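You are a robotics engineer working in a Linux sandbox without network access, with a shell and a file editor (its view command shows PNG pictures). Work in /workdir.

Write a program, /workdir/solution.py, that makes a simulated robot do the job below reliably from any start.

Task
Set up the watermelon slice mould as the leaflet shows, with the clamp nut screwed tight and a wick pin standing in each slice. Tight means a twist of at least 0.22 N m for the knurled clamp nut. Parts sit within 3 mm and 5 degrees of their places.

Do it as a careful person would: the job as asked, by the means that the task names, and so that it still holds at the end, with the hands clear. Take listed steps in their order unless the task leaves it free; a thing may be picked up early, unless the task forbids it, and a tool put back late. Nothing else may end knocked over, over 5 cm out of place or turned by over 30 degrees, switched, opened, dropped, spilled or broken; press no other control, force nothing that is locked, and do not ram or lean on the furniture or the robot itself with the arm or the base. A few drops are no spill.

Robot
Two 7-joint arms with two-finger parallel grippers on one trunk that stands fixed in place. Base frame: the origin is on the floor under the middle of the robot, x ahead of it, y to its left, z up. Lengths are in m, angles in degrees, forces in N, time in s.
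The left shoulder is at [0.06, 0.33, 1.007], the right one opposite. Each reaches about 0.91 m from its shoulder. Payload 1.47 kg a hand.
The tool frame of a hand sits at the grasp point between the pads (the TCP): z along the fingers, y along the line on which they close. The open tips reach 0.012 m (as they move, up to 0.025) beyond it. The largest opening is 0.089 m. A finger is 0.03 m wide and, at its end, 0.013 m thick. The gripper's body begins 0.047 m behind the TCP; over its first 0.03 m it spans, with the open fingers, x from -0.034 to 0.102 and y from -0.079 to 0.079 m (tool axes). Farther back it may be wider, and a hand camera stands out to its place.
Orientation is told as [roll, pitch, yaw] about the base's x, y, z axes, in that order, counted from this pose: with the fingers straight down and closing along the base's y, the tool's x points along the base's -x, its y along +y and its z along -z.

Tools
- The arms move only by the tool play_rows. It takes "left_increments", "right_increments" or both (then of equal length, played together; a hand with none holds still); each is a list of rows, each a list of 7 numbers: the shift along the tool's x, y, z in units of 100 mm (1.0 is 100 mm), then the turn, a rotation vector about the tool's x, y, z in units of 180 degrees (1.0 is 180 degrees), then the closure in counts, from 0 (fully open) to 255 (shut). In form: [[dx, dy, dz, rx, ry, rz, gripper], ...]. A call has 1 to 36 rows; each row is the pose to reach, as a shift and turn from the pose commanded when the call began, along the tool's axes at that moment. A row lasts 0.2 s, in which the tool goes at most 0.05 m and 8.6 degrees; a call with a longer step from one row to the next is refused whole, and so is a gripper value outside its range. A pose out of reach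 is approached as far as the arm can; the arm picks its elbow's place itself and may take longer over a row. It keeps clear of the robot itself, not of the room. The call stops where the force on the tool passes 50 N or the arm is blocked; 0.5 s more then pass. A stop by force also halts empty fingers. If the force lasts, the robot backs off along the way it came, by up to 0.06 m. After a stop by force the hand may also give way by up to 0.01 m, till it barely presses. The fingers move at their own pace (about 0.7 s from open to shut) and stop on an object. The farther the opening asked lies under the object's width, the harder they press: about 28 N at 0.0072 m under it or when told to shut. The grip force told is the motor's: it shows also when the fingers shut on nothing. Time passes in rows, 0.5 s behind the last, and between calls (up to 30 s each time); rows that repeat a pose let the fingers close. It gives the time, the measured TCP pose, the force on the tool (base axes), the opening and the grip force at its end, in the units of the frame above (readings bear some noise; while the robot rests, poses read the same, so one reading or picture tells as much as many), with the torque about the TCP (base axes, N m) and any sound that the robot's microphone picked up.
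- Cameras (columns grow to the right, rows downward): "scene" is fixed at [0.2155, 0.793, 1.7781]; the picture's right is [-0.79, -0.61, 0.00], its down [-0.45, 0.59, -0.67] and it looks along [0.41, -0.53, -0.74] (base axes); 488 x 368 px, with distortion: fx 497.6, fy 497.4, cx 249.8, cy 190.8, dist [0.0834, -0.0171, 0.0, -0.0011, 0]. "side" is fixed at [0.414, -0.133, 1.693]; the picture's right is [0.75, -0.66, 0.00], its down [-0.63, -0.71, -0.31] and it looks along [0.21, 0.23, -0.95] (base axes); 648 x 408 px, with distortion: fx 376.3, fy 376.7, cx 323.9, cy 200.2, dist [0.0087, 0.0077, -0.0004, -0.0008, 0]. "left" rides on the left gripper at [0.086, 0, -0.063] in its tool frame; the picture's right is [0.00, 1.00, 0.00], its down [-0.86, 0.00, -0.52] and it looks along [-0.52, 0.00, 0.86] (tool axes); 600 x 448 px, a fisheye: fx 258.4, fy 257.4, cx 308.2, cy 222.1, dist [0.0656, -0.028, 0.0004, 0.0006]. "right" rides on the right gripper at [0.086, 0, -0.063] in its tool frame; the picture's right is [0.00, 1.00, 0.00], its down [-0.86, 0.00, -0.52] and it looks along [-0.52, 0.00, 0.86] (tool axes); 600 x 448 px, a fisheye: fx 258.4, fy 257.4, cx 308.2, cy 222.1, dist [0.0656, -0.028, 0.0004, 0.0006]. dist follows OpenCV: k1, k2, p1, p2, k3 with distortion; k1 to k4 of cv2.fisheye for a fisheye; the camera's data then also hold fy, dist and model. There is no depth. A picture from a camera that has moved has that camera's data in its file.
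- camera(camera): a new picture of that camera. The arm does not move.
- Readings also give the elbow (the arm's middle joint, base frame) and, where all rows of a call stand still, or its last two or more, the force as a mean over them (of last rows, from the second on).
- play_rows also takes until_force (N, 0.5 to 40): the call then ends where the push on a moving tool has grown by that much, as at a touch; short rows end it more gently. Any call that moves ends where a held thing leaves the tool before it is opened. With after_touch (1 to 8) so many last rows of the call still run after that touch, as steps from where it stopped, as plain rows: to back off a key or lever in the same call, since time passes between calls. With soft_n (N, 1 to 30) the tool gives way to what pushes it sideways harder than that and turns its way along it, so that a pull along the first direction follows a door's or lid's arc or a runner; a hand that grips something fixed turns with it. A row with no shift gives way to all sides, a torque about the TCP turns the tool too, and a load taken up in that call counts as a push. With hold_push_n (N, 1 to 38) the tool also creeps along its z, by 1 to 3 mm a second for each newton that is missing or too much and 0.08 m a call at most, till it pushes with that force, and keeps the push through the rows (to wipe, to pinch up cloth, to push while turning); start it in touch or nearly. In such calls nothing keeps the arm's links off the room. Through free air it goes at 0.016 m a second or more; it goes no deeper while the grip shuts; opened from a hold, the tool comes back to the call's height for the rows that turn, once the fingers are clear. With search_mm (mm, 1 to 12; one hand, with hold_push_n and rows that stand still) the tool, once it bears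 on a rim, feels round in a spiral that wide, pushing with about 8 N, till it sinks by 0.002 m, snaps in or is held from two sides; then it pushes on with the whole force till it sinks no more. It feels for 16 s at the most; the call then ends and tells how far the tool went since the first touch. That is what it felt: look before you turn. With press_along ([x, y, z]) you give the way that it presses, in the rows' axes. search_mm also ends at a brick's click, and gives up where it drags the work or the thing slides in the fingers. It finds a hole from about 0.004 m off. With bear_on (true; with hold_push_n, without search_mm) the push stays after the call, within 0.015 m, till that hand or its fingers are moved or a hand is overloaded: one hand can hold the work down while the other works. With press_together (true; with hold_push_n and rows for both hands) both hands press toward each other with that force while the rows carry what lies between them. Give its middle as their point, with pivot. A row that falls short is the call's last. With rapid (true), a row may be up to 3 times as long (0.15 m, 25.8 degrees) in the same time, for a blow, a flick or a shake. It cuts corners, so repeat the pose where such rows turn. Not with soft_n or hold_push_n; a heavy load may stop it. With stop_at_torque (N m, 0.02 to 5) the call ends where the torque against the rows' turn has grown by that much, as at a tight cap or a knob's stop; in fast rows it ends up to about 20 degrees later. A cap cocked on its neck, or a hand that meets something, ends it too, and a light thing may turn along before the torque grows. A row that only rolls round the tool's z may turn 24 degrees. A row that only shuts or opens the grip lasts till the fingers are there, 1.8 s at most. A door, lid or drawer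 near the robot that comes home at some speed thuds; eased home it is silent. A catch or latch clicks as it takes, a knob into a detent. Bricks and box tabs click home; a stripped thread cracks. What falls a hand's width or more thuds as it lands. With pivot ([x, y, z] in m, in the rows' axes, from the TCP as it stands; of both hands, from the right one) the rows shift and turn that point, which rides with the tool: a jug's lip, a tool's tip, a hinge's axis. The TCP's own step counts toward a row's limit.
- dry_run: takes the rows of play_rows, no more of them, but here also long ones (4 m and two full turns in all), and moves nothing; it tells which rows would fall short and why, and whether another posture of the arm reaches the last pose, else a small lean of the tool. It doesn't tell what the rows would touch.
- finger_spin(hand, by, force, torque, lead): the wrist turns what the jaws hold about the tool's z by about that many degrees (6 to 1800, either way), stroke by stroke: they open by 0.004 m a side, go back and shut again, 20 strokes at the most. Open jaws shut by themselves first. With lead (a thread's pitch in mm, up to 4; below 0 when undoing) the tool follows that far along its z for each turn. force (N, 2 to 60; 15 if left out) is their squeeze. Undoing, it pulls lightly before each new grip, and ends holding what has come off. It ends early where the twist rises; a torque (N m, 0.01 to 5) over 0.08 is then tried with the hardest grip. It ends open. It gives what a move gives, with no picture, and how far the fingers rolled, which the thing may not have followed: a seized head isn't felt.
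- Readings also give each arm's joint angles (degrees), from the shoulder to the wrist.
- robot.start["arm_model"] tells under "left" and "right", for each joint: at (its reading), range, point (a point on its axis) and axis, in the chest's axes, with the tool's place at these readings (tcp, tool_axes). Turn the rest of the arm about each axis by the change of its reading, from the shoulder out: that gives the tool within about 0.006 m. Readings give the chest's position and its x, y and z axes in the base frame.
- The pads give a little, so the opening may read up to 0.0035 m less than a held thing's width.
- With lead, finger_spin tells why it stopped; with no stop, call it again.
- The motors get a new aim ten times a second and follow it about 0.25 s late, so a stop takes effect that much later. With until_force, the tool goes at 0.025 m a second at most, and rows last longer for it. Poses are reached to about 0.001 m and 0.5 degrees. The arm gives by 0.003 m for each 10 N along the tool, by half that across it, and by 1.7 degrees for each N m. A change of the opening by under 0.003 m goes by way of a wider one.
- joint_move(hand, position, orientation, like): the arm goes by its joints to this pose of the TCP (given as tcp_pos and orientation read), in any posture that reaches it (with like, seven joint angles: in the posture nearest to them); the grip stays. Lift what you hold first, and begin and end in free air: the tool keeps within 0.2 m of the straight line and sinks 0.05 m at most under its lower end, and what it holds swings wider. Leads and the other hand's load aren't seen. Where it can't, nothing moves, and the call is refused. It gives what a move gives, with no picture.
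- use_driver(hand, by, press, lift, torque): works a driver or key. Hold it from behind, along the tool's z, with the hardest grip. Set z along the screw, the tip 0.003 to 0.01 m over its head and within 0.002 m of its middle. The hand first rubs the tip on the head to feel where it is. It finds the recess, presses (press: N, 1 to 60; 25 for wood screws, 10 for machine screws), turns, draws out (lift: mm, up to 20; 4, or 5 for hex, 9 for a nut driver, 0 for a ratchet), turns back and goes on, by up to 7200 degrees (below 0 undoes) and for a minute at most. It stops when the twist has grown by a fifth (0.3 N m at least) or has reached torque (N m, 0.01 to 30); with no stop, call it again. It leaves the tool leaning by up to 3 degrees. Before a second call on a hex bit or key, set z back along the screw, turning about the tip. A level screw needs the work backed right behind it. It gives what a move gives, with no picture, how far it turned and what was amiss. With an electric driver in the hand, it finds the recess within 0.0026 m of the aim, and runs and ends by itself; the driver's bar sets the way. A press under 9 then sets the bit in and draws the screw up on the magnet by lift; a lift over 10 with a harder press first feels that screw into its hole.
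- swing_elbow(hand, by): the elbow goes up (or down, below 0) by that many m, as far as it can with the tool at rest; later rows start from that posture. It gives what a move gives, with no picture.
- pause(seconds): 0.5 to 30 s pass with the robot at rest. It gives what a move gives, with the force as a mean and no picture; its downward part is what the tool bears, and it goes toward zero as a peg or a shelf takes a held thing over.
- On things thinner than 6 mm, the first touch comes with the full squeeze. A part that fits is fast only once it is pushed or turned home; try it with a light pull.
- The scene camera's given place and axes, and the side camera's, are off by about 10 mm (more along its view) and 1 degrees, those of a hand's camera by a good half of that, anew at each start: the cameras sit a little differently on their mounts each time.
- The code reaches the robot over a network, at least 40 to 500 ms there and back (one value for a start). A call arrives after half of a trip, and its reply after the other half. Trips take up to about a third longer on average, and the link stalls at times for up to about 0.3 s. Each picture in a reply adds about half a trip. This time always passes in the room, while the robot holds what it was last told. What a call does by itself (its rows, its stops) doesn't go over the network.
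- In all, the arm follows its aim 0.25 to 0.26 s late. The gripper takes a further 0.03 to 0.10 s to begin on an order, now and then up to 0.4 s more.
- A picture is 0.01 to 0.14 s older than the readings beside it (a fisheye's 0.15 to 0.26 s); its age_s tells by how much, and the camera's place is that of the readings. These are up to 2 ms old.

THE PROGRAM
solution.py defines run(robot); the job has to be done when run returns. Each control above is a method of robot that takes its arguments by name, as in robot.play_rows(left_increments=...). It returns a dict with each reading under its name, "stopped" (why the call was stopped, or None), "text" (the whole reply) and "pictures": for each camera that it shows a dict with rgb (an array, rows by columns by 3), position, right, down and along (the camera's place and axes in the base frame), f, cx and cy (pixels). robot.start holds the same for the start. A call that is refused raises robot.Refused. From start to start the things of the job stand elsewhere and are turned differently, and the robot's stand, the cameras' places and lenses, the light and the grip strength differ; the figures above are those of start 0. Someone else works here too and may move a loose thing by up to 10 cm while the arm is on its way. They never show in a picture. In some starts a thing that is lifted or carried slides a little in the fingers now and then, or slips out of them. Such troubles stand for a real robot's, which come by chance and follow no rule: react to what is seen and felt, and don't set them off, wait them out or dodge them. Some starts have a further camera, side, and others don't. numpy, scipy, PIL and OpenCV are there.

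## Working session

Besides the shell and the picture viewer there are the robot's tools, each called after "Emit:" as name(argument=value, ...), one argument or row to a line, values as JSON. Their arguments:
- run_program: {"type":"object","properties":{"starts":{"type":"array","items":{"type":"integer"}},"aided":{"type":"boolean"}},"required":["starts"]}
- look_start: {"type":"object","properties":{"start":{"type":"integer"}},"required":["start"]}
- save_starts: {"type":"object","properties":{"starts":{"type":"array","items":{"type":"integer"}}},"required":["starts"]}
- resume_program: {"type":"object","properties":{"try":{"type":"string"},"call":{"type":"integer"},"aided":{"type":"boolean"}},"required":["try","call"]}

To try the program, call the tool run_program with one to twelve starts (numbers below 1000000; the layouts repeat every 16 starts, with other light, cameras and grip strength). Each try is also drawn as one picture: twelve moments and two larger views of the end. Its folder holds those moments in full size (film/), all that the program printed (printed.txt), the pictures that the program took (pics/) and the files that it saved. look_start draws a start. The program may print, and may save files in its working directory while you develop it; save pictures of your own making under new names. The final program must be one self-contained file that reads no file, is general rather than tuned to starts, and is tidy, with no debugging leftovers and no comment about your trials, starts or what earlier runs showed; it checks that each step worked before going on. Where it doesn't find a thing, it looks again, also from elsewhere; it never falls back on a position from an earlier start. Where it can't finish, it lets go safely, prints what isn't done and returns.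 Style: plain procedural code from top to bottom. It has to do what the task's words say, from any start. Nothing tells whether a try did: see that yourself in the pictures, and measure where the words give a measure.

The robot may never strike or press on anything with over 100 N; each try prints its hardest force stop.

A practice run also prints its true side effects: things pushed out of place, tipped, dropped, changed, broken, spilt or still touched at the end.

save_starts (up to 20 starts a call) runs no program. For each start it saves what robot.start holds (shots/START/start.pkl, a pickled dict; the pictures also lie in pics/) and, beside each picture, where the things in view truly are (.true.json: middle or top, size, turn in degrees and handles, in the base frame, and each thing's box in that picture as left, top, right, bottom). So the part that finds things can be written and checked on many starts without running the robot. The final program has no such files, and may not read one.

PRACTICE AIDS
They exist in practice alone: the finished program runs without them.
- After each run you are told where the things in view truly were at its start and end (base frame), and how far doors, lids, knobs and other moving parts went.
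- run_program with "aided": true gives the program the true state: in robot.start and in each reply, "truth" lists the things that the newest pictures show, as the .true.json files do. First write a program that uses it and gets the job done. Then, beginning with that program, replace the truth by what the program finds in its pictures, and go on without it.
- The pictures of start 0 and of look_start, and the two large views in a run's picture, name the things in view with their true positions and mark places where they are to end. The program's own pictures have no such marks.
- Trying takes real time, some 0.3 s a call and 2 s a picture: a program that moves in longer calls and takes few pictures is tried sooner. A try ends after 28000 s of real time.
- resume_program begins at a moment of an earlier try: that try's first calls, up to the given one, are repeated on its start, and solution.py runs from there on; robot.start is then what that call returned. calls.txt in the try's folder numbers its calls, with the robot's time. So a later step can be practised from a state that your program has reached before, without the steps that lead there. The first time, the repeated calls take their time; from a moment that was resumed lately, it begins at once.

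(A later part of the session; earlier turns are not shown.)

```bash
cd /workdir && cat src/3_things.py
```

```text
# ---------------------------------------------------------------- the things of the job

# Convex pieces. The first piece of a part is the one that shows its colour best.
SHAPES = {
    "core": [cylinder(0.017, 0, 0.032)],
    "divider": [box((-0.03, 0.03), (-0.001, 0.001), (0, 0.032)), box((-0.012, 0.012), (-0.001, 0.001), (0.032, 0.048))],
    "nut": [cylinder(0.016, 0.02, 0.038), cylinder(0.019, 0, 0.003), cylinder(0.008, 0.003, 0.02)],
    "pin": [cylinder(0.006, 0.045, 0.06)],
    "board": [box((-0.02, 0.06), (0.11, 0.32), (0, 0.0145)), box((-0.065, 0.025), (-0.286, -0.144), (0, 0.019))],
}
DESK = -0.009
ROUND_THE_BOARD = [
    box((-0.5, 0.6), (-0.8, 0.8), (DESK, DESK)),
    box((-0.105, 0.205), (-0.35, 0.35), (DESK, 0)),
    box((-0.6, 0.6), (-0.8, -0.57), (0, 0.6)),      # the wall beside the desk
    *[box((0.23 + 0.012 * k, 0.5), (-0.4, 0.4), (0, 0.012 + 0.021 * k)) for k in range(12)],    # the leaflet
]
PAN_PIECES = [
    cylinder(0.075, 0, PAN_FLOOR), cylinder(0.006, 0, 0.058),
    *[rings(RIM_HEIGHT * UP, [a, a + 15], [0.0703, 0.0778]).reshape(-1, 3) for a in range(0, 360, 15)],
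]
STORES = {
    "divider": [pose_at((0.02, 0.125 + 0.036 * k, 0)) for k in range(6)],
    "pin": [pose_at((x, y, 0)) for y in (-0.16, -0.215, -0.27) for x in (0.01, -0.05)],
}
SEATS = {
    "core": [pose_at(PAN_FLOOR * UP, [0, 0, 30])],
    "divider": [pose_at(0.0425 * level(a) + PAN_FLOOR * UP, [0, 0, a]) for a in (270, 330, 30, 90, 210, 150)],
    "nut": [pose_at(0.054 * UP)],
    "pin": [pose_at(0.048 * level(a) + 0.005 * UP) for a in (60, 120, 0, 180, 300, 240)],
}
BOARD = {"kind": "board"}
PARTS = []      # each has its kind and seat, the frame that it is on, its pose in that frame, and the grasps that failed


def pose_of(part):
    return FRAME[part["on"]] @ part["pose"]


def note_pose(part, frame, pose):
    part.update(on=frame, pose=inverse(FRAME[frame]) @ pose)


def middle_of(kind, pose):
    return apply(pose, SHAPES[kind][0].mean(0))


def pieces_of(kind, pose):
    return [apply(pose, piece) for piece in SHAPES[kind]]


def surroundings(part):
    """The convex pieces of everything that lies on the desk, but for this part."""
    pieces = [apply(FRAME["board"], piece) for piece in ROUND_THE_BOARD]
    pieces += [apply(FRAME["pan"], piece) for piece in PAN_PIECES]
    if part is not BOARD:
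        pieces += pieces_of("board", FRAME["board"])
    for other in PARTS:
        if other is not part and other["on"] in ("pan", "board", "room"):
            pieces += pieces_of(other["kind"], pose_of(other))
    return pieces


def map_cell(points):
    return (points[..., :2] - [0.1, -0.9]) / 0.0015


def height_map(part):
    heights = np.zeros((1200, 800), np.float32)
    for piece in sorted(surroundings(part), key=lambda piece: piece[:, 2].max()):
        paint(heights, map_cell(piece), float(piece[:, 2].max()))
    return heights


def ground(heights, points):
    cell = np.clip(np.round(map_cell(points)).astype(int), 0, [799, 1199])
    return heights[cell[..., 1], cell[..., 0]]


def in_sight(shot, points, heights):
    way = camera_of(shot)[0] - points
    way /= length(way, axis=-1, keepdims=True)
    seen = sample(shot["clear"], project(shot, points)) > 0.99
    for distance in np.r_[0.002:0.04:0.002, 0.04:0.1:0.003]:
        probe = points + distance * way
        seen &= probe[..., 2] > ground(heights, probe)
    return seen


# ---------------------------------------------------------------- seeing parts

# How far a pose may be off: three shifts, then three turns.
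STANDING = np.array([0.006, 0.006, 0.0001, 0.2, 0.2, 6])
SLOTTED = np.array([0.0002, 0.0002, 0.0001, 3, 3, 0.2])
SEATED = np.array([0.0005, 0.0005, 0.002, 3, 3, 1])
ANYHOW = np.array([0.01, 0.01, 0.01, 20, 20, 20])


def belonging(shot, kind):
    """For each pixel, from 0 to 1, how clearly it has the colour of this kind of thing."""
    if kind not in shot:
        r, g, b = np.moveaxis(np.log(cv2.GaussianBlur(shot["rgb"], (0, 0), 0.7) * BALANCE[shot["hand"]] + 8), 2, 0)
        red, yellow = r - g, g - b
        dark = np.percentile(g[shot["clear"] > 0], 70) - g
        margins = {"core": [(red - yellow - 0.22) / 0.25],
                   "divider": [(yellow - red - 0.52) / 0.35, (0.04 - red) / 0.15],
                   "pin": [(yellow - 0.6) / 0.35, (red + 0.04) / 0.15],
                   "nut": [(dark - 0.45) / 0.25, (0.15 - abs(red)) / 0.08, (0.17 - abs(yellow)) / 0.08],
                   "board": [(red - 0.05) / 0.2, (yellow - 0.15) / 0.15, (0.7 - yellow) / 0.2]}[kind]
        shot[kind] = np.clip(0.5 + np.min(margins, 0), 0, 1).astype(np.float32)
    return shot[kind]


def contour(shot, piece):
    """Points all round the outline of a convex piece, as the camera sees it."""
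    eye, axes = camera_of(shot)
    local = (piece - eye) @ axes
    order = cv2.convexHull(np.float32(1000 * local[:, :2] / np.maximum(local[:, 2:], 0.01)), returnPoints=False)[:, 0]
    corners = piece[np.r_[order, order[0]]]
    along = np.r_[0, np.cumsum(length(np.diff(project(shot, corners), axis=0), axis=1))]
    marks = np.linspace(0, along[-1], max(8, round(along[-1] / 1.5)), endpoint=False)
    return np.stack([np.interp(marks, along, corners[:, i]) for i in range(3)], -1)


def silhouette(shot, pieces):
    mask = np.zeros(shot["clear"].shape, np.float32)
    for piece in pieces:
        paint(mask, project(shot, contour(shot, piece)), 1)
    return mask


def look_alikes(shot, part):
    """Where the picture shows other known parts of the same kind."""
    others = [other for other in PARTS if other["kind"] == part["kind"] and other is not part and other["on"]]
    mask = silhouette(shot, [piece for other in others for piece in pieces_of(other["kind"], pose_of(other))])
    return cv2.dilate(mask, np.ones((3, 3)))


def outline_edges(shot, kind, pose, heights, others, reach):
    """Visible points of a part's outline, their outward directions, and how far out the picture has the edge."""
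    pieces = pieces_of(kind, pose)
    loops = [contour(shot, piece) for piece in pieces]
    along = np.vstack([np.roll(project(shot, loop), -1, 0) - np.roll(project(shot, loop), 1, 0) for loop in loops])
    outward = along[:, ::-1] * [1, -1] / (length(along, axis=1, keepdims=True) + 1e-9)
    points = np.vstack(loops)
    outside = project(shot, points) + 2.5 * outward
    usable = (sample(silhouette(shot, pieces) + others, outside) < 0.5) & (sample(shot["clear"], outside) > 0.99)
    usable &= in_sight(shot, points, heights)
    points, outward = points[usable], outward[usable]
    offsets = np.arange(-reach - 2, reach + 2.1, 0.2)
    pixels = project(shot, points)[:, None] + offsets[:, None] * outward[:, None]
    ends = -5 * ndimage.gaussian_filter1d(sample(belonging(shot, kind), pixels), 4, 1, 1, mode="nearest")
    ends *= ndimage.minimum_filter1d(sample(shot["clear"], pixels), 15, 1) * (np.abs(offsets) <= reach + 0.5)
    rough = offsets[(ends * (1 - 0.5 * np.abs(offsets) / (reach + 2))).argmax(1)]
    sharpness = length(ndimage.gaussian_filter1d(sample(shot["rgb"], pixels), 3, 1, 1, mode="nearest"), axis=2)
    edge = offsets[(sharpness * np.exp(-0.5 * ((offsets - rough[:, None]) / 1.3) ** 2)).argmax(1)]
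    return points, outward, np.where(ends.max(1) > 0.1, edge, np.nan)


def matches(shots, part, pose):
    """For each picture: the visible points of the outline, and the share of them that it bears out."""
    heights = height_map(part)
    edges = [outline_edges(shot, part["kind"], pose, heights, look_alikes(shot, part), 3)[2] for shot in shots]
    return np.array([(len(edge), (np.abs(edge) < 1.3).sum() / max(1, len(edge))) for edge in edges])


def fit(shots, part, pose, spread, reaches=(10, 5, 3, 2), about=None):
    """The pose near this one whose outline fits the pictures best. The spread is in the axes of about."""
    def changed(x):
        return about @ pose_at(x[:3] * spread[:3], x[3:] * spread[3:]) @ inverse(about) @ pose

    def misfit(x):
        now = changed(x)
        errors = np.concatenate([((project(shot, apply(now, points)) - pixels) * outward).sum(1)
                                 for shot, points, outward, pixels in edges]) / tolerance
        return np.r_[np.sign(errors) * np.sqrt(np.log1p(errors ** 2)) * 0.5, x]

    about = pose if about is None else about
    heights, others, x = height_map(part), [look_alikes(shot, part) for shot in shots], np.zeros(6)
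    for reach in reaches:
        edges, tolerance = [], 0.3 * reach
        for shot, mask in zip(shots, others):
            points, outward, edge = outline_edges(shot, part["kind"], changed(x), heights, mask, reach)
            points, outward, edge = (values[np.isfinite(edge)] for values in (points, outward, edge))
            edges.append((shot, apply(inverse(changed(x)), points), outward,
                          project(shot, points) + edge[:, None] * outward))
        x = least_squares(misfit, x, max_nfev=6).x
    return changed(x)


def fit_pin(shots, pin, upright):
    """The pose of a pin that leans in its hole, as far as its head tells."""
    def colour(pose):
        head = apply(pose, SHAPES["pin"][0])
        return sum(sample(belonging(shot, "pin"), project(shot, head)).sum() for shot in shots)

    guesses = [upright @ pose_at(angles=[a, b, 0]) for a in range(-8, 9, 2) for b in range(-8, 9, 2)]
    return fit(shots, pin, max(guesses, key=colour), SLOTTED, (4, 3, 2))


def fit_core_face(shots, pose):
    """The pose of the core from the grooves and the bore in its top face."""
    face = level_grid(0.032 * UP, 0.018, 0.0006).reshape(-1, 3)
    face = face[length(face[:, :2], axis=1) < 0.018]
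    spokes = face @ np.array([level(a) for a in range(0, 360, 30)]).T
    groove = ((spokes[:, ::2] > 0.0123) & (np.abs(np.roll(spokes, 3, 1)[:, ::2]) < 0.0021)).any(1)
    solid = ~groove & (spokes[:, 1::2].max(1) > 0.0066) & (length(face[:, :2], axis=1) < 0.0165)
    redness = [cv2.GaussianBlur(shot["rgb"][..., 0] - shot["rgb"][..., 1], (0, 0), 0.7) for shot in shots]

    def misfit(x):
        points = apply(pose @ pose_at([x[0] / 1000, x[1] / 1000, 0], [0, 0, x[2]]), face)
        seen = [sample(image, project(shot, points)) for shot, image in zip(shots, redness)]
        return np.concatenate([(s - s.mean()) / (s.std() + 1) - (solid - solid.mean()) / solid.std() for s in seen])

    x = min(([0, 0, yaw] for yaw in range(-30, 30, 3)), key=lambda x: length(misfit(x)))
    x = minimize(lambda x: length(misfit(x)), x, method="Nelder-Mead",
                 options={"initial_simplex": x + np.diag([1, 1, 3, 0])[:, :3], "xatol": 0.03}).x
    return pose @ pose_at([x[0] / 1000, x[1] / 1000, 0], [0, 0, x[2]])


def evidence(shots, part, points):
    """For each point: the pictures that show the part's colour there, less twice those that show none."""
    heights = height_map(part)
    coloured, known = [], []
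    for shot in shots:
        pixels, others = project(shot, points), look_alikes(shot, part)
        image = cv2.dilate(belonging(shot, part["kind"]), np.ones((3, 3))) * shot["clear"]
        known.append(sample(cv2.dilate(others, np.ones((3, 3))), pixels) > 0.5)
        coloured.append((sample(image, pixels) > 0.5) & ~known[-1])
    likely = (np.sum(coloured, 0) >= min(2, len(shots))) & (points[..., 2] > ground(heights, points) - 0.001)
    score = np.full(likely.shape, -2.0)
    score[likely] = sum(np.where(yes[likely], 1, -2.0 * ~unsure[likely]) * in_sight(shot, points[likely], heights)
                        for shot, yes, unsure in zip(shots, coloured, known))
    return score


def sightings(shots, part):
    """Places on the desk where the pictures agree on the part's colour, the clearest first."""
    points = apply(FRAME["board"], grid(np.arange(-0.14, 0.24, 0.004), np.arange(-0.56, 0.44, 0.004),
                                        np.arange(DESK + 0.001, 0.075, 0.0045)))
    score = evidence(shots, part, points)
    labels, count = ndimage.label(score >= 2, np.ones((3, 3, 3)))
    blobs = sorted(range(1, count + 1), key=lambda i: -((score[labels == i] - 1) ** 2).sum())
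    return [np.average(points[labels == i], 0, (score[labels == i] - 1) ** 2) for i in blobs[:4]]


def fit_quality(shots, part, pose):
    """From 0 to 1: how well a pose explains both the edges and the colour in the pictures."""
    counts, shares = matches(shots, part, pose).T
    inside = near = 1e-9
    for shot in shots:
        mask = cv2.dilate(silhouette(shot, pieces_of(part["kind"], pose)), np.ones((3, 3)))
        colour = (belonging(shot, part["kind"]) > 0.7) * shot["clear"] * (1 - look_alikes(shot, part))
        inside += (colour * mask).sum()
        near += (colour * cv2.dilate(mask, np.ones((21, 21)))).sum()
    return counts @ shares / (counts.sum() + 20) * inside / near


def search_pose(shots, part, place):
    """The pose of a part that stands, leans or lies about this place, and its quality."""
    kind, across = part["kind"], np.arange(-0.05, 0.0501, 0.002)
    cloud = place + grid(across, across, across)
    score = evidence(shots, part, cloud)
    body = np.vstack([piece.mean(0) + (piece - piece.mean(0)) * share
                      for piece in SHAPES[kind] for share in (0.3, 0.6, 0.9)]) - SHAPES[kind][0].mean(0)
    spots = np.argwhere(score >= max(2, 0.6 * score.max()))
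    spots = spots[::len(spots) // 250 + 1]
    guesses = []
    for tilt in range(0, 181 if len(spots) else 0, 15):
        for yaw in np.linspace(0, 360, max(1, round(20 * math.sin(math.radians(tilt)))), endpoint=False):
            for spin in range(0, 180, 15) if kind == "divider" else [0]:
                pose = pose_at(angles=[0, tilt, yaw]) @ pose_at(angles=[0, 0, spin])
                cells = np.clip(spots[:, None] + np.round(apply(pose, body) / 0.002).astype(int), 0, len(across) - 1)
                worth = score[tuple(cells.T)].mean(0)
                spot = cloud[tuple(spots[worth.argmax()])]
                guesses.append((worth.max(), shifted(pose, spot - middle_of(kind, pose))))
    tried, best = [], (None, 0.0)
    for _, pose in sorted(guesses, key=lambda guess: -guess[0]):
        if len(tried) < 10 and all(length((pose - other)[:3, :3]) > 0.55 for other in tried):
            tried.append(pose)
            pose = fit(shots, part, pose, ANYHOW, (8, 5, 3), pose_at(middle_of(kind, pose)))
            best = max(best, (pose, fit_quality(shots, part, pose)), key=lambda found: found[1])
    return best
```

```bash
cd /workdir && cat src/4_planner.py
```

```text
# ---------------------------------------------------------------- choosing a grasp

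# The ways to hold each kind: height of the point between the pads, turn about the part's axis, width there,
# openings for coming and for going, and how far the point may lie from the finger's end and from its middle.
HOLDS = {
    "core": [dict(height=0.023, yaw=0, width=0.034, coming=0.054, going=0.044, insets=[10, 6], shifts=[0, 6])],
    "divider": [dict(height=0.036, yaw=0, width=0.002, coming=0.018, going=0.009, insets=[10, 7], shifts=[0, 6]),
                dict(height=0.022, yaw=90, width=0.06, coming=0.072, going=0.067, insets=[5, 0.4], shifts=[0, 14.6])],
    "nut": [dict(height=0.03, yaw=0, width=0.032, coming=0.05, going=0.042, insets=[8, 5], shifts=[0, 6])],
    "pin": [dict(height=0.055, yaw=0, width=0.012, coming=0.028, going=0.0155, insets=[6, 3.6], shifts=[0, 4, 8, 11])],
}
SYMMETRY = {"core": 60, "divider": 180, "nut": 15, "pin": 15}
FREE_SPOTS = [(-0.07, 0.12), (0.13, 0.08), (0.13, -0.08), (-0.07, -0.1), (0.12, 0.2), (0.1, -0.2), (-0.065, 0.22)]
UPWARD = np.array([math.cos(rise) * level(a) + math.sin(rise) * UP
                   for a in np.arange(0, 360, 7.5) for rise in np.radians(np.arange(0, 91, 5))])


@functools.cache
def hand_pieces(width, opening):
    """Boxes round the hand and its wrist while the fingers travel between these openings."""
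    inner, outer, tip = width / 2, opening / 2, tip_reach(width)
    finger = [box((-0.015, 0.015), (inner, outer + 0.013), (-0.013, tip)),
              box((-0.018, 0.018), (inner, outer + 0.02), (-0.025, -0.013)),
              box((-0.02, 0.02), (inner, outer + 0.038), (-0.047, -0.025))]
    return np.array(finger + [piece * [1, -1, 1] for piece in finger] + [
        box((-0.036, 0.06), (-0.079, 0.079), (-0.077, -0.047)),
        box((0.06, 0.115), (-0.03, 0.03), (-0.1, -0.047)),
        box((-0.07, 0.05), (-0.05, 0.05), (-0.25, -0.09))])


def obstacles_of(part):
    """Some directions, and how far each piece of the surroundings reaches along each of them."""
    directions = FRAME["pan"][:3, :3] @ UPWARD.T
    return directions, np.array([(piece @ directions).max(0) for piece in surroundings(part)], np.float32)


def clearance(obstacles, pieces):
    directions, extents = obstacles
    return min((np.float32(piece @ directions).min(0) - extents).max(1).min() for piece in pieces)


def strain(hand, tool, height):
    """How awkward it is for the arm to take this pose, and to lift from it to that height."""
    roll, pitch, yaw = angles_of(hand, tool)
    spin = abs(yaw - bearing(hand, tool[:3, 3]) - 180)
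    near, far = sorted([stretch(hand, tool), stretch(hand, raised(tool, height))])
    if near < 0.28 or far > 0.644 or spin > 150 or abs(roll) > 45 or not -36 < pitch < 66:
        return math.inf
    return spin / 30 + 200 * max(0, far - 0.615) + (abs(pitch - 10) + abs(roll)) / 10


def grasps_of(kind):
    """Each hold with each pose of the tool on the part, and its drawback."""
    for rank, hold in enumerate(HOLDS[kind]):
        shifts = sorted({sign * shift for shift in hold["shifts"] for sign in (1, -1)}, key=abs)
        for inset, shift in itertools.product(hold["insets"], shifts):
            off_pad = pose_at([shift / 1000, 0, inset / 1000 - tip_reach(hold["width"])])
            for tilt in sorted(range(-150, 151, 5), key=lambda tilt: abs(tilt - 10)):
                drawback = 10 * rank + 2 * (hold["insets"][0] - inset) + 0.04 * shift ** 2
                yield hold, tool_at(hold["height"] * UP, [0, tilt, hold["yaw"]]) @ off_pad, drawback


def carrying_height(hold):
    return hold["height"] + 0.112


def best_pose(hand, poses, hold, grasp, opening, obstacles, limit):
    """Of these poses of a part, the one that suits the grasp best, and its cost if that is under the limit."""
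    best = limit, None
    costs = [strain(hand, pose @ grasp, carrying_height(hold)) for pose in poses if limit > 0]
    for i in np.argsort(costs):
        if costs[i] >= best[0]:
            break
        gap = clearance(obstacles, apply(poses[i] @ grasp, hand_pieces(hold["width"], opening)))
        cost = costs[i] + 2000 * max(0, 0.008 - gap)
        if gap > 0.0002 and cost < best[0]:
            best = cost, poses[i]
    return best


def plan_move(part, frame, goals):
    """The cheapest way to bring a part to one of these poses in a frame, or None."""
    kind, obstacles = part["kind"], obstacles_of(part)
    turns = [pose_at(angles=[0, 0, a]) for a in range(0, 360, SYMMETRY[kind])]
    starts = [pose_of(part) @ turn for turn in turns]
    ends = [FRAME[frame] @ goal @ turn for goal in goals for turn in turns]
    plan, lowest = None, 1000
    for (hold, grasp, drawback), hand in itertools.product(grasps_of(kind), SIDE):
        drawback += 3 * sum(who == hand and length(grasp - how) < 0.4 for who, how in part["failed"])
        first, start = best_pose(hand, starts, hold, grasp, hold["coming"], obstacles, lowest - drawback)
        if start is None:
            continue
        second, end = best_pose(hand, ends, hold, grasp, hold["going"], obstacles, lowest - drawback - first)
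        if end is not None:
            lowest = drawback + first + second
            plan = dict(hand=hand, hold=hold, grasp=grasp, start=start, frame=frame, goal=inverse(FRAME[frame]) @ end)
    return plan


def resting_places(part):
    """Free places on the board: those where the part can stand, and those where it can lie."""
    kind, obstacles = part["kind"], obstacles_of(part)
    standing = STORES.get(kind) or [pose_at((x, y, 0), [0, 0, a]) for x, y in FREE_SPOTS for a in (0, 30)]
    taken = [pose_of(other)[:3, 3] for other in PARTS if other is not part and other["on"] == "board"]
    standing = [pose for pose in standing
                if all(length((FRAME["board"] @ pose)[:3, 3] - place) > 0.01 for place in taken)]
    lying = []
    for (x, y), yaw in itertools.product(FREE_SPOTS, range(0, 360, 30)):
        pose = pose_at(angles=[0, 90, yaw]) @ pose_at(angles=[0, 0, 90 * (kind == "divider")])
        corners = np.vstack(pieces_of(kind, pose))
        lying.append(shifted(pose, [x - corners[:, 0].mean(), y - corners[:, 1].mean(), -corners[:, 2].min()]))

    def free(pose):
        return clearance(obstacles, pieces_of(kind, FRAME["board"] @ shifted(pose, 0.007 * UP))) > 0.0065

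    return [pose for pose in standing if free(pose)], [pose for pose in lying if free(pose)]


def choose_plan(part):
    """Straight to its seat; failing that, stand the part up; failing that, lay it down another way."""
    plan = plan_move(part, "pan", [part["seat"]])
    standing, lying = resting_places(part) if plan is None else ([], [])
    for goals in (standing, lying):
        plan = plan or plan_move(part, "board", goals)
    if plan is None:
        raise Setback(f"no hand can get hold of the {part['kind']}")
    return plan
```

```bash
cd /workdir && cat src/5_job.py
```

```text
# ---------------------------------------------------------------- finding things

SEARCH_VIEWS = [(12, -75), (50, 0), (12, 75)]


def nearer_hand(place):
    return min(SIDE, key=lambda hand: length(place - shoulder(hand)))


def survey():
    """Find the pan and calibrate the cameras on it. Returns the pictures taken."""
    rows = {}
    for hand in SIDE:
        AIM[hand], OPENING[hand] = FRAME[hand], WIDEST
        inward = np.clip(AIM[hand][1, 3], -0.3, 0.36) - AIM[hand][1, 3]
        rows[hand + "_increments"] = [row_to(hand, shifted(AIM[hand], [0, y, 0])) for y in np.linspace(0, inward, 9)]
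    call("play_rows", **rows)
    for x, z in ((0.58, 0.98), (0.52, 1.03), (0.62, 1.02)):
        for hand in ("right", "left"):
            swing(hand, tool_at([x, 0.02 + 0.19 * SIDE[hand], z], [0, 32, 180 - 15 * SIDE[hand]]))
        call("pause", seconds=0.5)
        shots = [look(hand) for hand in SIDE]
        rough = search_rim(shots, np.array([0.7, 0.03, 0.79]), 0.25, np.arange(-0.08, 0.081, 0.008), 0.003)[1]
        dbg("rough", rough)  #dev
        FRAME["pan"] = pose_at(rough - RIM_HEIGHT * UP)
        views = [view(hand, rough, *how) for hand in ("right", "left") for how in CALIBRATION_VIEWS]
        if calibrate(views, rough):
            FRAME["board"] = FRAME["pan"]
            FRAME["board"] = fit(views, BOARD, FRAME["pan"], STANDING)
            dbg("calibrated", FRAME["pan"][:3, 3], FRAME["board"][:3, 3], heading(FRAME["board"][:, 0]))  #dev
            return shots + views
    raise Setback("the pan was not found")


def look_round(place, distance):
    return [view(nearer_hand(place), place, tilt, spin, distance) for tilt, spin in SEARCH_VIEWS]


def settle(part, shots, pose):
    """Note a pose that was found. One that is nearly upright is made so."""
    if lean(pose) < 20 and part["kind"] in ("core", "nut"):
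        floor = ground(height_map(part), pose[:3, 3])
        pose = fit(shots, part, pose_at([pose[0, 3], pose[1, 3], floor]), STANDING)
    note_pose(part, "room", pose)


def find(part, shots=None):
    """Search for a part: in the pictures given, round the place where it was last, then all over the board."""
    spots = [middle_of(part["kind"], part["pose"])] + [apply(FRAME["board"], (0.03, y, 0)) for y in (0, 0.25, -0.25)]
    for spot in spots:
        wide = shots or look_round(np.r_[spot[:2], FRAME["board"][2, 3]], 0.28)
        for place in sightings(wide, part):
            close = shots or look_round(place, 0.17)
            pose, quality = search_pose(close, part, place)
            dbg("search", part["kind"], place, quality)  #dev
            if quality > 0.5:
                return settle(part, close, pose)
        shots = None
    raise Setback(f"the {part['kind']} was not found")


def lose(part, reason):
    note_pose(part, "room", pose_of(part))
    part["on"] = None
    raise Setback(f"the {part['kind']} {reason}")


def borne_out(shots, part, pose):
    counts, shares = matches(shots, part, pose).T
    dbg("  match", counts, shares)  #dev
    return counts.sum() > 8 and counts @ shares > 0.5 * counts.sum()


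def update(part, shot, pose):
    """The pose of a part that is about to be taken, as a new picture shows it."""
    if part["on"] == "room":
        pose = fit([shot], part, pose, STANDING, about=pose_at(middle_of(part["kind"], pose)))
        if part["kind"] == "core" and lean(pose) < 5:
            pose = fit_core_face([shot], pose)
        seen = pose
    else:
        seen = fit([shot], part, pose, SLOTTED)
        dbg("  board", (fit([shot], BOARD, FRAME["board"], STANDING) - FRAME["board"])[:3, 3] * 1000)  #dev
    if not borne_out([shot], part, seen):
        lose(part, "is not where it was")
    note_pose(part, part["on"], pose)
    dbgpart("update", part, seen)  #dev
    return pose


# ---------------------------------------------------------------- moving a part

# How far above its end a part meets the opening that it has to go into.
ENTRIES = {"pan": {"core": 0.028, "divider": 0.032, "nut": 0.004, "pin": 0.01},
           "board": {"divider": 0.0145, "pin": 0.019}}
NUDGES = [(0, 0), (1, 0), (0, 1), (-1, 0), (0, -1), (1, 1), (-1, 1), (-1, -1), (1, -1), (2, 0), (0, 2), (-2, 0), (0, -2)]


def backed_off(tool, distance):
    """The pose drawn back upward, in the plane of the pads."""
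    way = UP - tool[2, 1] * tool[:3, 1]
    return shifted(tool, distance * way / length(way))


def take(part, plan):
    """Close the fingers on a part and lift it. Tells whether the plan still held."""
    hand, hold, grasp, pose = plan["hand"], plan["hold"], plan["grasp"], plan["start"]
    travel(hand, backed_off(pose @ grasp, 0.06), hold["coming"])
    for height in (0.03, 0.008):
        pose = update(part, look(hand), pose)
        change = inverse(plan["start"]) @ pose
        if length(change[:3, 3]) > 0.003 or abs(heading(change[:, 0])) > 8:
            return False
        if move(hand, backed_off(pose @ grasp, height), rest=2, until_force=8):
            lose(part, "is in the way of the fingers")
        if part["on"] != "room":
            break
    if move(hand, backed_off(pose @ grasp, 0.008), until_force=8) or move(hand, pose @ grasp, step=0.003, rest=1, until_force=8):
        lose(part, "is in the way of the fingers")
    dbghand("at", hand)  #dev
    move(hand, opening=0)
    dbghand("shut", hand)  #dev
    if not -0.004 < NOW[hand + "_grip_width"] - hold["width"] < 0.002 or NOW[hand + "_grip_width"] < 0.001:
        lose(part, "is not between the fingers")
    note_pose(part, hand, pose)
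    part["pose"][1, 3] = inverse(grasp)[1, 3]
    move(hand, shifted(AIM[hand], 0.021 * UP), step=0.007)
    return True


def feel_in(hand, goal, entry):
    """Lower the hand to this pose, feeling for the opening on the way. Tells whether it got there."""
    def height():
        return FRAME[hand][2, 3] - goal[2, 3]

    ahead = level(heading(goal[:, 1]) + 90)
    aim = goal
    for x, y in NUDGES if entry else []:
        above = shifted(aim, (entry + 0.003) * UP)
        aim = shifted(goal, 0.0015 * (x * ahead + y * np.cross(UP, ahead)))
        if move(hand, above, shifted(aim, (entry + 0.003) * UP), step=0.005, rest=1, until_force=6):
            dbghand("!! early", hand)  #dev
            return False
        move(hand, shifted(aim, (entry - 0.0035) * UP), step=0.002, rest=2)
        dbghand("entry %.1f" % (1000 * (height() - entry)), hand)  #dev
        if height() < entry - 0.002:
            break
        dbg("!! blocked")  #dev
    for _ in range(4):
        aim = shifted(aim, (FRAME[hand] - aim)[:3, 3] * [1, 1, 0])
        move(hand, shifted(aim, -0.002 * UP), step=0.004, rest=2, until_force=7)
        dbghand("down %.1f" % (1000 * height()), hand)  #dev
        if height() < 0.001:
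            return True
        if height() > entry - 0.002:
            break
    return False


def straighten(hand, outward):
    """Rock the head of a pin, so that the edge of the hole levers its foot to the middle."""
    middle = shifted(FRAME[hand], 0.0006 * UP)
    move(hand, middle, shifted(middle, -0.003 * outward), step=0.0015, rest=2)
    dbghand("rock", hand)  #dev
    move(hand, shifted(middle, 0.0025 * outward), step=0.0015, rest=2)
    dbghand("rock", hand)  #dev
    move(hand, shifted(AIM[hand], -0.001 * UP), rest=1)


def put(part, plan):
    """Carry a part to its goal, feel it in and let go."""
    hand, kind, frame = plan["hand"], part["kind"], plan["frame"]
    entry = ENTRIES[frame].get(kind, 0)

    def goal():
        return FRAME[frame] @ plan["goal"] @ inverse(part["pose"])

    dbgpart("lifted", part)  #dev
    go(hand, shifted(goal(), (entry + 0.022) * UP), height=carrying_height(plan["hold"]))
    shot = look(hand)
    if frame == "pan":
        track_pan(shot)
        dbgpan()  #dev
    dbgpart("hover", part)  #dev
    borne_out([shot], part, pose_of(part))  #dev
    if not feel_in(hand, goal(), entry):
        raise Setback(f"the {kind} does not go in")
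    if kind == "pin" and frame == "pan":
        straighten(hand, level(heading(plan["goal"][:3, 3])))
    dbgpart("in", part)  #dev
    move(hand, opening=plan["hold"]["going"])
    part.update(on=frame, pose=plan["goal"])
    move(hand, backed_off(AIM[hand], 0.055), step=0.025, rest=2)


def check_seat(part, shots):
    """Whether the pictures show a part in its seat."""
    seat = FRAME["pan"] @ part["pose"]
    pose = fit(shots, part, seat, SLOTTED if part["kind"] == "pin" else SEATED)
    dbgpart("seated", part, pose)  #dev
    dbg("  off", (pose - seat)[:3, 3] * 1000, lean(pose))  #dev
    borne_out(shots, part, pose)
    return True


def install(part):
    """Bring a part to its seat, however often it has to be found and taken again."""
    for _ in range(10):
        plan = None
        try:
            if part["on"] is None:
                find(part)
            plan = choose_plan(part)
            dbgplan(part, plan)  #dev
            if not take(part, plan):
                continue
            put(part, plan)
            if plan["frame"] == "pan":
                shot = look(plan["hand"])
                track_pan(shot)
                if check_seat(part, [shot]):
                    return
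        except Setback as setback:
            print("Trying again:", setback)
            dbgtrouble(part)  #dev
            if plan is None:
                break
            hand = plan["hand"]
            part["failed"].append((hand, plan["grasp"]))
            if part["on"] == hand:
                if NOW[hand + "_grip_width"] > 0.001:
                    raise
                note_pose(part, "room", pose_of(part))
                part["on"] = None
            move(hand, opening=plan["hold"]["coming"])
            move(hand, raised(AIM[hand], 0.13))
    raise Setback(f"a {part['kind']} could not be put in its place")


# ---------------------------------------------------------------- the clamp nut

PITCH = 0.00125
STROKE = 210
TWIST = 0.33


def roll(hand, by, sink=0.0, **stops):
    """Turn the tool about its own axis. Returns how far it turned."""
    start, shares = AIM[hand], np.linspace(0, 1, math.ceil(abs(by) / 22) + 1)[1:]
    closure = row_to(hand, start)[6]
    rows = [[0, 0, float(10 * sink * share), 0, 0, float(by / 180 * share), closure] for share in shares]
    reply = call("play_rows", **{hand + "_increments": rows}, **stops)
    AIM[hand] = start @ pose_at(sink * UP, [0, 0, by])
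    if reply["stopped"]:
        lose_aim()
        if "asked" not in reply["stopped"]:
            raise Setback(reply["stopped"])
        return min(by - 1, angles_of(hand, start)[2] - angles_of(hand, AIM[hand])[2])
    return by


def tighten(nut):
    """Run the nut down stroke by stroke, then twist it tight while bearing on the pan."""
    knob = apply(pose_of(nut), 0.049 * UP)
    hand = nearer_hand(knob)
    grip = tool_at(knob, [0, 0, bearing(hand, knob) + 180 + STROKE / 2])
    above, near, grip = (within_reach(hand, shifted(grip, z * UP), knob, 0.646) for z in (0.04, 0.012, 0))
    travel(hand, above, 0.044)
    move(hand, near, step=0.02)
    move(hand, grip, step=0.004, rest=1)
    for _ in range(14):
        move(hand, opening=0)
        by = roll(hand, STROKE, PITCH * STROKE / 360, stop_at_torque=0.12)
        dbghand("stroke %d" % by, hand)  #dev
        move(hand, opening=0.042)
        roll(hand, -max(by, 1))
        if by < STROKE:
            break
    idle = NOW[hand + "_moment"][2]
    move(hand, opening=0)
    move(hand, shifted(AIM[hand], -0.005 * UP), rest=3)
    twist = 0
    for _ in range(20):
        roll(hand, 1.5)
        twist = abs(NOW[hand + "_moment"][2] - idle)
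        dbghand("twist %.2f" % twist, hand)  #dev
        if twist > TWIST:
            break
    move(hand, shifted(AIM[hand], 0.005 * UP), opening=0.044)
    move(hand, above, rest=2)
    shot = look(hand)
    track_pan(shot)
    dbgpan()  #dev
    nut["pose"] = pose_at(RIM_HEIGHT * UP)
    check_seat(nut, [shot])
    if twist < TWIST:
        raise Setback("the nut does not get tight")


# ---------------------------------------------------------------- the job

def run(robot):
    robot = dbgwrap(robot)  #dev
    ROBOT["link"], FRAME["room"] = robot, np.eye(4)
    read(robot.start)
    PARTS[:] = [dict(kind=kind, seat=seat, failed=[], on="board" if kind in STORES else None,
                     pose=STORES[kind][i] if kind in STORES else np.eye(4))
                for kind in SEATS for i, seat in enumerate(SEATS[kind])]
    try:
        shots = survey()
        for part in PARTS:
            if part["on"] is None:
                find(part, shots)
        for part in PARTS:
            install(part)
            if part["kind"] == "nut":
                tighten(part)
    except Setback as setback:
        print("Not done:", setback)
    for hand in SIDE:
        park(hand)
    dbgend()  #dev
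```

```bash
cd /workdir && cat build.py dev/dbg.py dev/o2.py dev/mkres.py; ls dev; ls runs | tail -20
```

```text
import glob,sys
s="\n".join(open(f).read() for f in sorted(glob.glob('src/[0-9]_*.py')))
if 'final' in sys.argv: s="".join(l for l in s.splitlines(True) if not l.rstrip().endswith('#dev'))
else:
    s+=open('dev/dbg.py').read()
    for a in sys.argv[1:]: s+=open(a).read()
open('solution.py','w').write(s); compile(s,'solution.py','exec'); print(len(s.splitlines()),'lines')


# ================================================================ dev only
import pickle, time, traceback
np.set_printoptions(precision=4, suppress=True, linewidth=200)
LOG = []; DEV = {"truth": []}
say = print
def print(*a):
    with open("dbg.txt", "a") as f: say(*a, file=f)
def restore(robot, blob):
    import base64
    ROBOT["link"] = Proxy(robot)
    for into, what in zip((MOUNT, BALANCE, GLARE, FRAME, PARTS, AIM, OPENING, ADRIFT), pickle.loads(base64.b64decode(blob))):
        into.extend(what) if isinstance(into, list) else into.update(what)
    if "left_tcp_pos" in robot.start: read(robot.start)
    else: call("pause", seconds=0.5)
class Proxy:
    def __init__(s, r): s.r = r; s.Refused = r.Refused; s.start = r.start; LOG.append(("start", dict(r.start)))
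    def __getattr__(s, name):
        def f(**kw):
            state = pickle.dumps((MOUNT, BALANCE, GLARE, FRAME, PARTS, AIM, OPENING, ADRIFT))
            r = getattr(s.r, name)(**kw)
            if "truth" in r: DEV["truth"] = r["truth"]
            d = dict(r, state=state, args=kw)
            if name == "camera":
                print("  [pic %d %s]" % (sum(t.startswith("snap") for t, _ in LOG), kw["camera"]))
            LOG.append((("snap " if name == "camera" else "") + name, d))
            t = [l for l in r["text"].split("\n") if not l.startswith(("left_", "right_", "time", "chest", "left joints", "right joints", "stops so far"))]
            if t and name != "camera" and not (len(t) == 1 and "as was asked" in t[0]): print("  ## call", len(LOG) - 1, " | ".join(t)[:300])
            return r
        return f
def dbgwrap(robot): return Proxy(robot)
def dbg(*a): print(*a)
def dbghand(tag, h):
    print("  ", tag, "c%d t%.0f" % (len(LOG) - 1, NOW["time"]), "err", ((FRAME[h] - AIM[h])[:3, 3] * 1000).round(1), "F", NOW[h + "_contact_force"], "Mz", NOW[h + "_moment"][2], "w", NOW[h + "_grip_width"])
HEIGHTS = {"core": 0.032, "divider": 0.048, "nut": 0.038, "pin": 0.06}
def true_of(kind, c):
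    T = [t for t in DEV["truth"] if kind in t["name"].split()]
    return min(T, key=lambda t: length(np.array(t["centre"]) - c)) if T else None
def dbgpart(tag, part, pose=None):
    pose = pose_of(part) if pose is None else pose; c = apply(pose, HEIGHTS[part["kind"]] / 2 * UP); t = true_of(part["kind"], c)
    s = SYMMETRY[part["kind"]]
    if t: print("  ", tag, part["kind"], "true-est", ((np.array(t["centre"]) - c) * 1000).round(1), "dyaw %.1f" % ((t["yaw"] - heading(pose[:, 0]) + s / 2) % s - s / 2), "tilt", t["tilt"], "est %.1f" % lean(pose))
    else: print("  ", tag, part["kind"], c, "lean %.1f" % lean(pose))
def dbgpan():
    T = [t for t in DEV["truth"] if "pan" in t["name"].split()]
    print("   pan", FRAME["pan"][:3, 3], "%.2f" % heading(FRAME["pan"][:, 0]), [(t["centre"], t["yaw"]) for t in T])
def dbgplan(part, p):
    h = p["hand"]; a = p["start"] @ p["grasp"]; b = FRAME[p["frame"]] @ p["goal"] @ p["grasp"]; g = inverse(p["grasp"]) @ np.r_[p["hold"]["height"] * UP, 1]
    print("PLAN", part["kind"], [q is part for q in PARTS].index(True), "c%d t%.0f" % (len(LOG) - 1, NOW["time"]), h, p["frame"], angles_of(h, a).round(), angles_of(h, b).round(), (g[[0, 2]] * 1000).round(), p["start"][:3, 3])
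def dbgtrouble(part):
    ROBOT["link"].camera(camera="scene")
    print("!! TROUBLE c%d t%.0f" % (len(LOG) - 1, NOW["time"]), [(t["centre"], t["yaw"], t["tilt"]) for t in DEV["truth"] if part["kind"] in t["name"].split()])
def dbgend(): print("END t%.0f" % NOW["time"])
run0 = run
def run(robot):
    try:
        if "RESUME" in globals(): restore(robot, RESUME); resumed()
        else: run0(robot)
    except Exception: print("!! CRASH", traceback.format_exc())
    finally: pickle.dump(LOG, open("log.pkl", "wb"))
import glob,pickle,time,sys
for f in sorted(glob.glob('src/[0-9]_*.py')): exec(open(f).read())
np.set_printoptions(precision=4,suppress=True,linewidth=200)
def shots(path):
    L=pickle.load(open(path,'rb')); last={}; out=[]
    for n,(tag,r) in enumerate(L):
        last.update(r)
        if tag.startswith('snap'):
            for c,p in r['pictures'].items():
                if c in SIDE:
                    s=dict(p,hand=c,tool=tool_at(last[c+'_tcp_pos'],last[c+'_orientation']),rgb=p['rgb'].astype(np.float32),tag=tag,truth=last.get('truth'),n=n,w=last[c+'_grip_width'],
                           tools={h:tool_at(last[h+'_tcp_pos'],last[h+'_orientation']) for h in SIDE},time=last['time'],state=r.get('state'))
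                    out.append(s)
    return out
def ready(V):
    for s in V: s['clear']=clear_view(s,s['w'])
    return V
def save(name,L,cols):
    H=max(i.shape[0] for i in L);W=max(i.shape[1] for i in L)
    L=[cv2.copyMakeBorder(np.clip(i if i.ndim==3 else np.dstack([i]*3),0,255).astype(np.uint8),0,H-i.shape[0]+2,0,W-i.shape[1]+2,0) for i in L]
    while len(L)%cols: L.append(L[0]*0)
    cv2.imwrite(name,np.vstack([np.hstack(L[i:i+cols]) for i in range(0,len(L),cols)])[...,::-1])
def crop(s,c,half,z=3,img=None):
    u,v=project(s,np.array(c)).round().astype(int); im=s['rgb'] if img is None else img
    M=np.float32([[z,0,-(u-half)*z],[0,z,-(v-half)*z]])
    return np.clip(cv2.warpAffine(im,M,(2*half*z,2*half*z),flags=cv2.INTER_CUBIC),0,255).astype(np.uint8),lambda uv:(uv-[u-half,v-half])*z
def dots(im,uv,col,r=1):
    for u,v in np.reshape(uv,(-1,2)): cv2.circle(im,(int(round(u*16)),int(round(v*16))),int(r*16),col,-1,cv2.LINE_AA,4)
def truths(s,name): return [t for t in s['truth'] if name in t['name']]
def reset():
    for h in SIDE: MOUNT[h]=np.zeros(6); BALANCE[h]=np.ones(3)
    GLARE['rim']=0.
def tpose(t): return pose_at([*t['centre'][:2],t['foot_top_z'][0]],[0,0,t['yaw']])
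def setup(k):
    C=pickle.load(open('v/cal.pkl','rb'))[k]; MOUNT.update(C[0]); BALANCE.update(C[1]); GLARE.update(C[2])
    FRAME.update(pan=C[3],board=C[3],room=np.eye(4)); PARTS[:]=[dict(kind=kd,on='board',pose=p) for kd in STORES for p in STORES[kd]]
def overlay(s,part,pose,half=50,z=4):
    im,f=crop(s,middle_of(part['kind'],pose),half,z); P,N,e=outline_edges(s,part['kind'],pose,height_map(part),look_alikes(s,part),3)
    uv=project(s,P); ok=np.isfinite(e); dots(im,f(uv[ok]),(255,255,0),1); dots(im,f(uv[~ok]),(0,0,255),1); dots(im,f(uv[ok]+N[ok]*e[ok,None]),(255,0,255),1); return im
def load_state(blob):
    for into,what in zip((MOUNT,BALANCE,GLARE,FRAME,PARTS,AIM,OPENING),pickle.loads(blob)):
        if isinstance(into,list): into[:]=what
        else: into.update(what)
import sys,pickle,base64
L=pickle.load(open(f'runs/{sys.argv[1]}/log.pkl','rb')); n=int(sys.argv[2])
open('dev/res.py','w').write('RESUME=%r\n'%base64.b64encode(L[n+1][1]['state']).decode())
base0.py
base1.py
c1.py
c2.py
c3.py
c4.py
c5.py
c6.py
dbg.py
e1.py
e10.py
e11.py
e2.py
e3.py
e4.py
e5.py
e6.py
e7.py
e8.py
e9.py
j1.py
m1.py
mkres.py
o1.py
o2.py
off.py
p1.py
res.py
t1.py
t2.py
up.py
v1.py
x1.py
014_start17
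014_start27
015_start200
015_start201
015_start202
015_start203
015_start204
015_start205
015_start206
015_start207
015_start208
015_start209
015_start210
015_start211
016_start208
017_start208
018_start205
018_start208
018_start211
019_start211
```

View /workdir/start0/pics/000_scene.png

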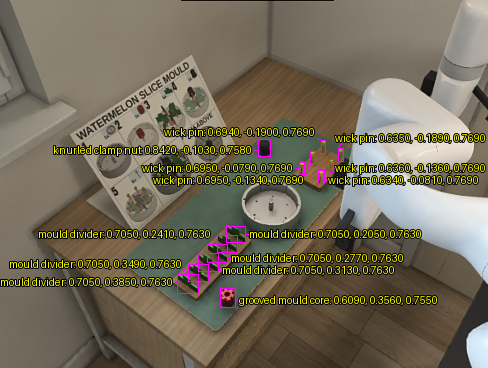

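```bash
cd /workdir && ls runs/018_start211 runs/018_start211/film; cat runs/018_start211/dbg.txt | head -150; ls shots | head -30; cat dev/x1.py
```

```text
runs/018_start211:
calls.txt
film
film.png
log.pkl
pics
printed.txt
solution.py

runs/018_start211/film:
00_0s.png
01_29s.png
02_89s.png
03_108s.png
04_138s.png
05_173s.png
06_218s.png
07_272s.png
08_341s.png
09_404s.png
10_508s.png
11_613s.png
0
1
10
100
1002
101
102
103
104
105
106
107
108
109
11
110
12
13
14
15
16
17
18
19
2
27
3
34
4
43
def resumed():
    h="right"; move(h,opening=0.0155); move(h,shifted(AIM[h],0.03*UP),rest=2); P=AIM[h]
    def st(tag): print(tag,"t%.1f"%NOW["time"],"aim",((AIM[h]-P)[:3,3]*1000).round(1),"err",((FRAME[h]-AIM[h])[:3,3]*1000).round(1))
    st("start")
    for k in range(4): call("pause",seconds=1); st("wait")
    for step,rest in((0.004,1),(0.001,1),(0.001,4)):
        for d in((4,0,0),(-4,0,0),(0,0,0),(0,4,0),(0,-4,0),(0,0,0),(0,0,-8),(0,0,0)):
            move(h,shifted(P,np.array(d)/1000),step=step,rest=rest); st("step %g %d"%(step,rest))
    for d in((4,0,0),(-4,0,0),(0,4,0),(0,-4,0),(0,0,-8),(0,0,0)):
        Q=shifted(P,np.array(d)/1000); move(h,Q,step=0.002,rest=1)
        for k in range(3):
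            e=(FRAME[h]-Q)[:3,3]; print("   fix",d,(e*1000).round(1)); move(h,shifted(AIM[h],-e),rest=1)
    for k in range(3):
        move(h,shifted(P,0.05*UP),rest=1); move(h,shifted(P,0.008*UP),until_force=8); st("uf1"); move(h,P,step=0.003,rest=1,until_force=8); st("uf2")
        move(h,rest=4); st("  still")
        move(h,shifted(P,0.05*UP),rest=1); move(h,shifted(P,0.008*UP),step=0.025); st("pl1"); move(h,P,step=0.003,rest=1); st("pl2")
        move(h,rest=4); st("  still")cat: runs/018_start211/dbg.txt: No such file or directory
```

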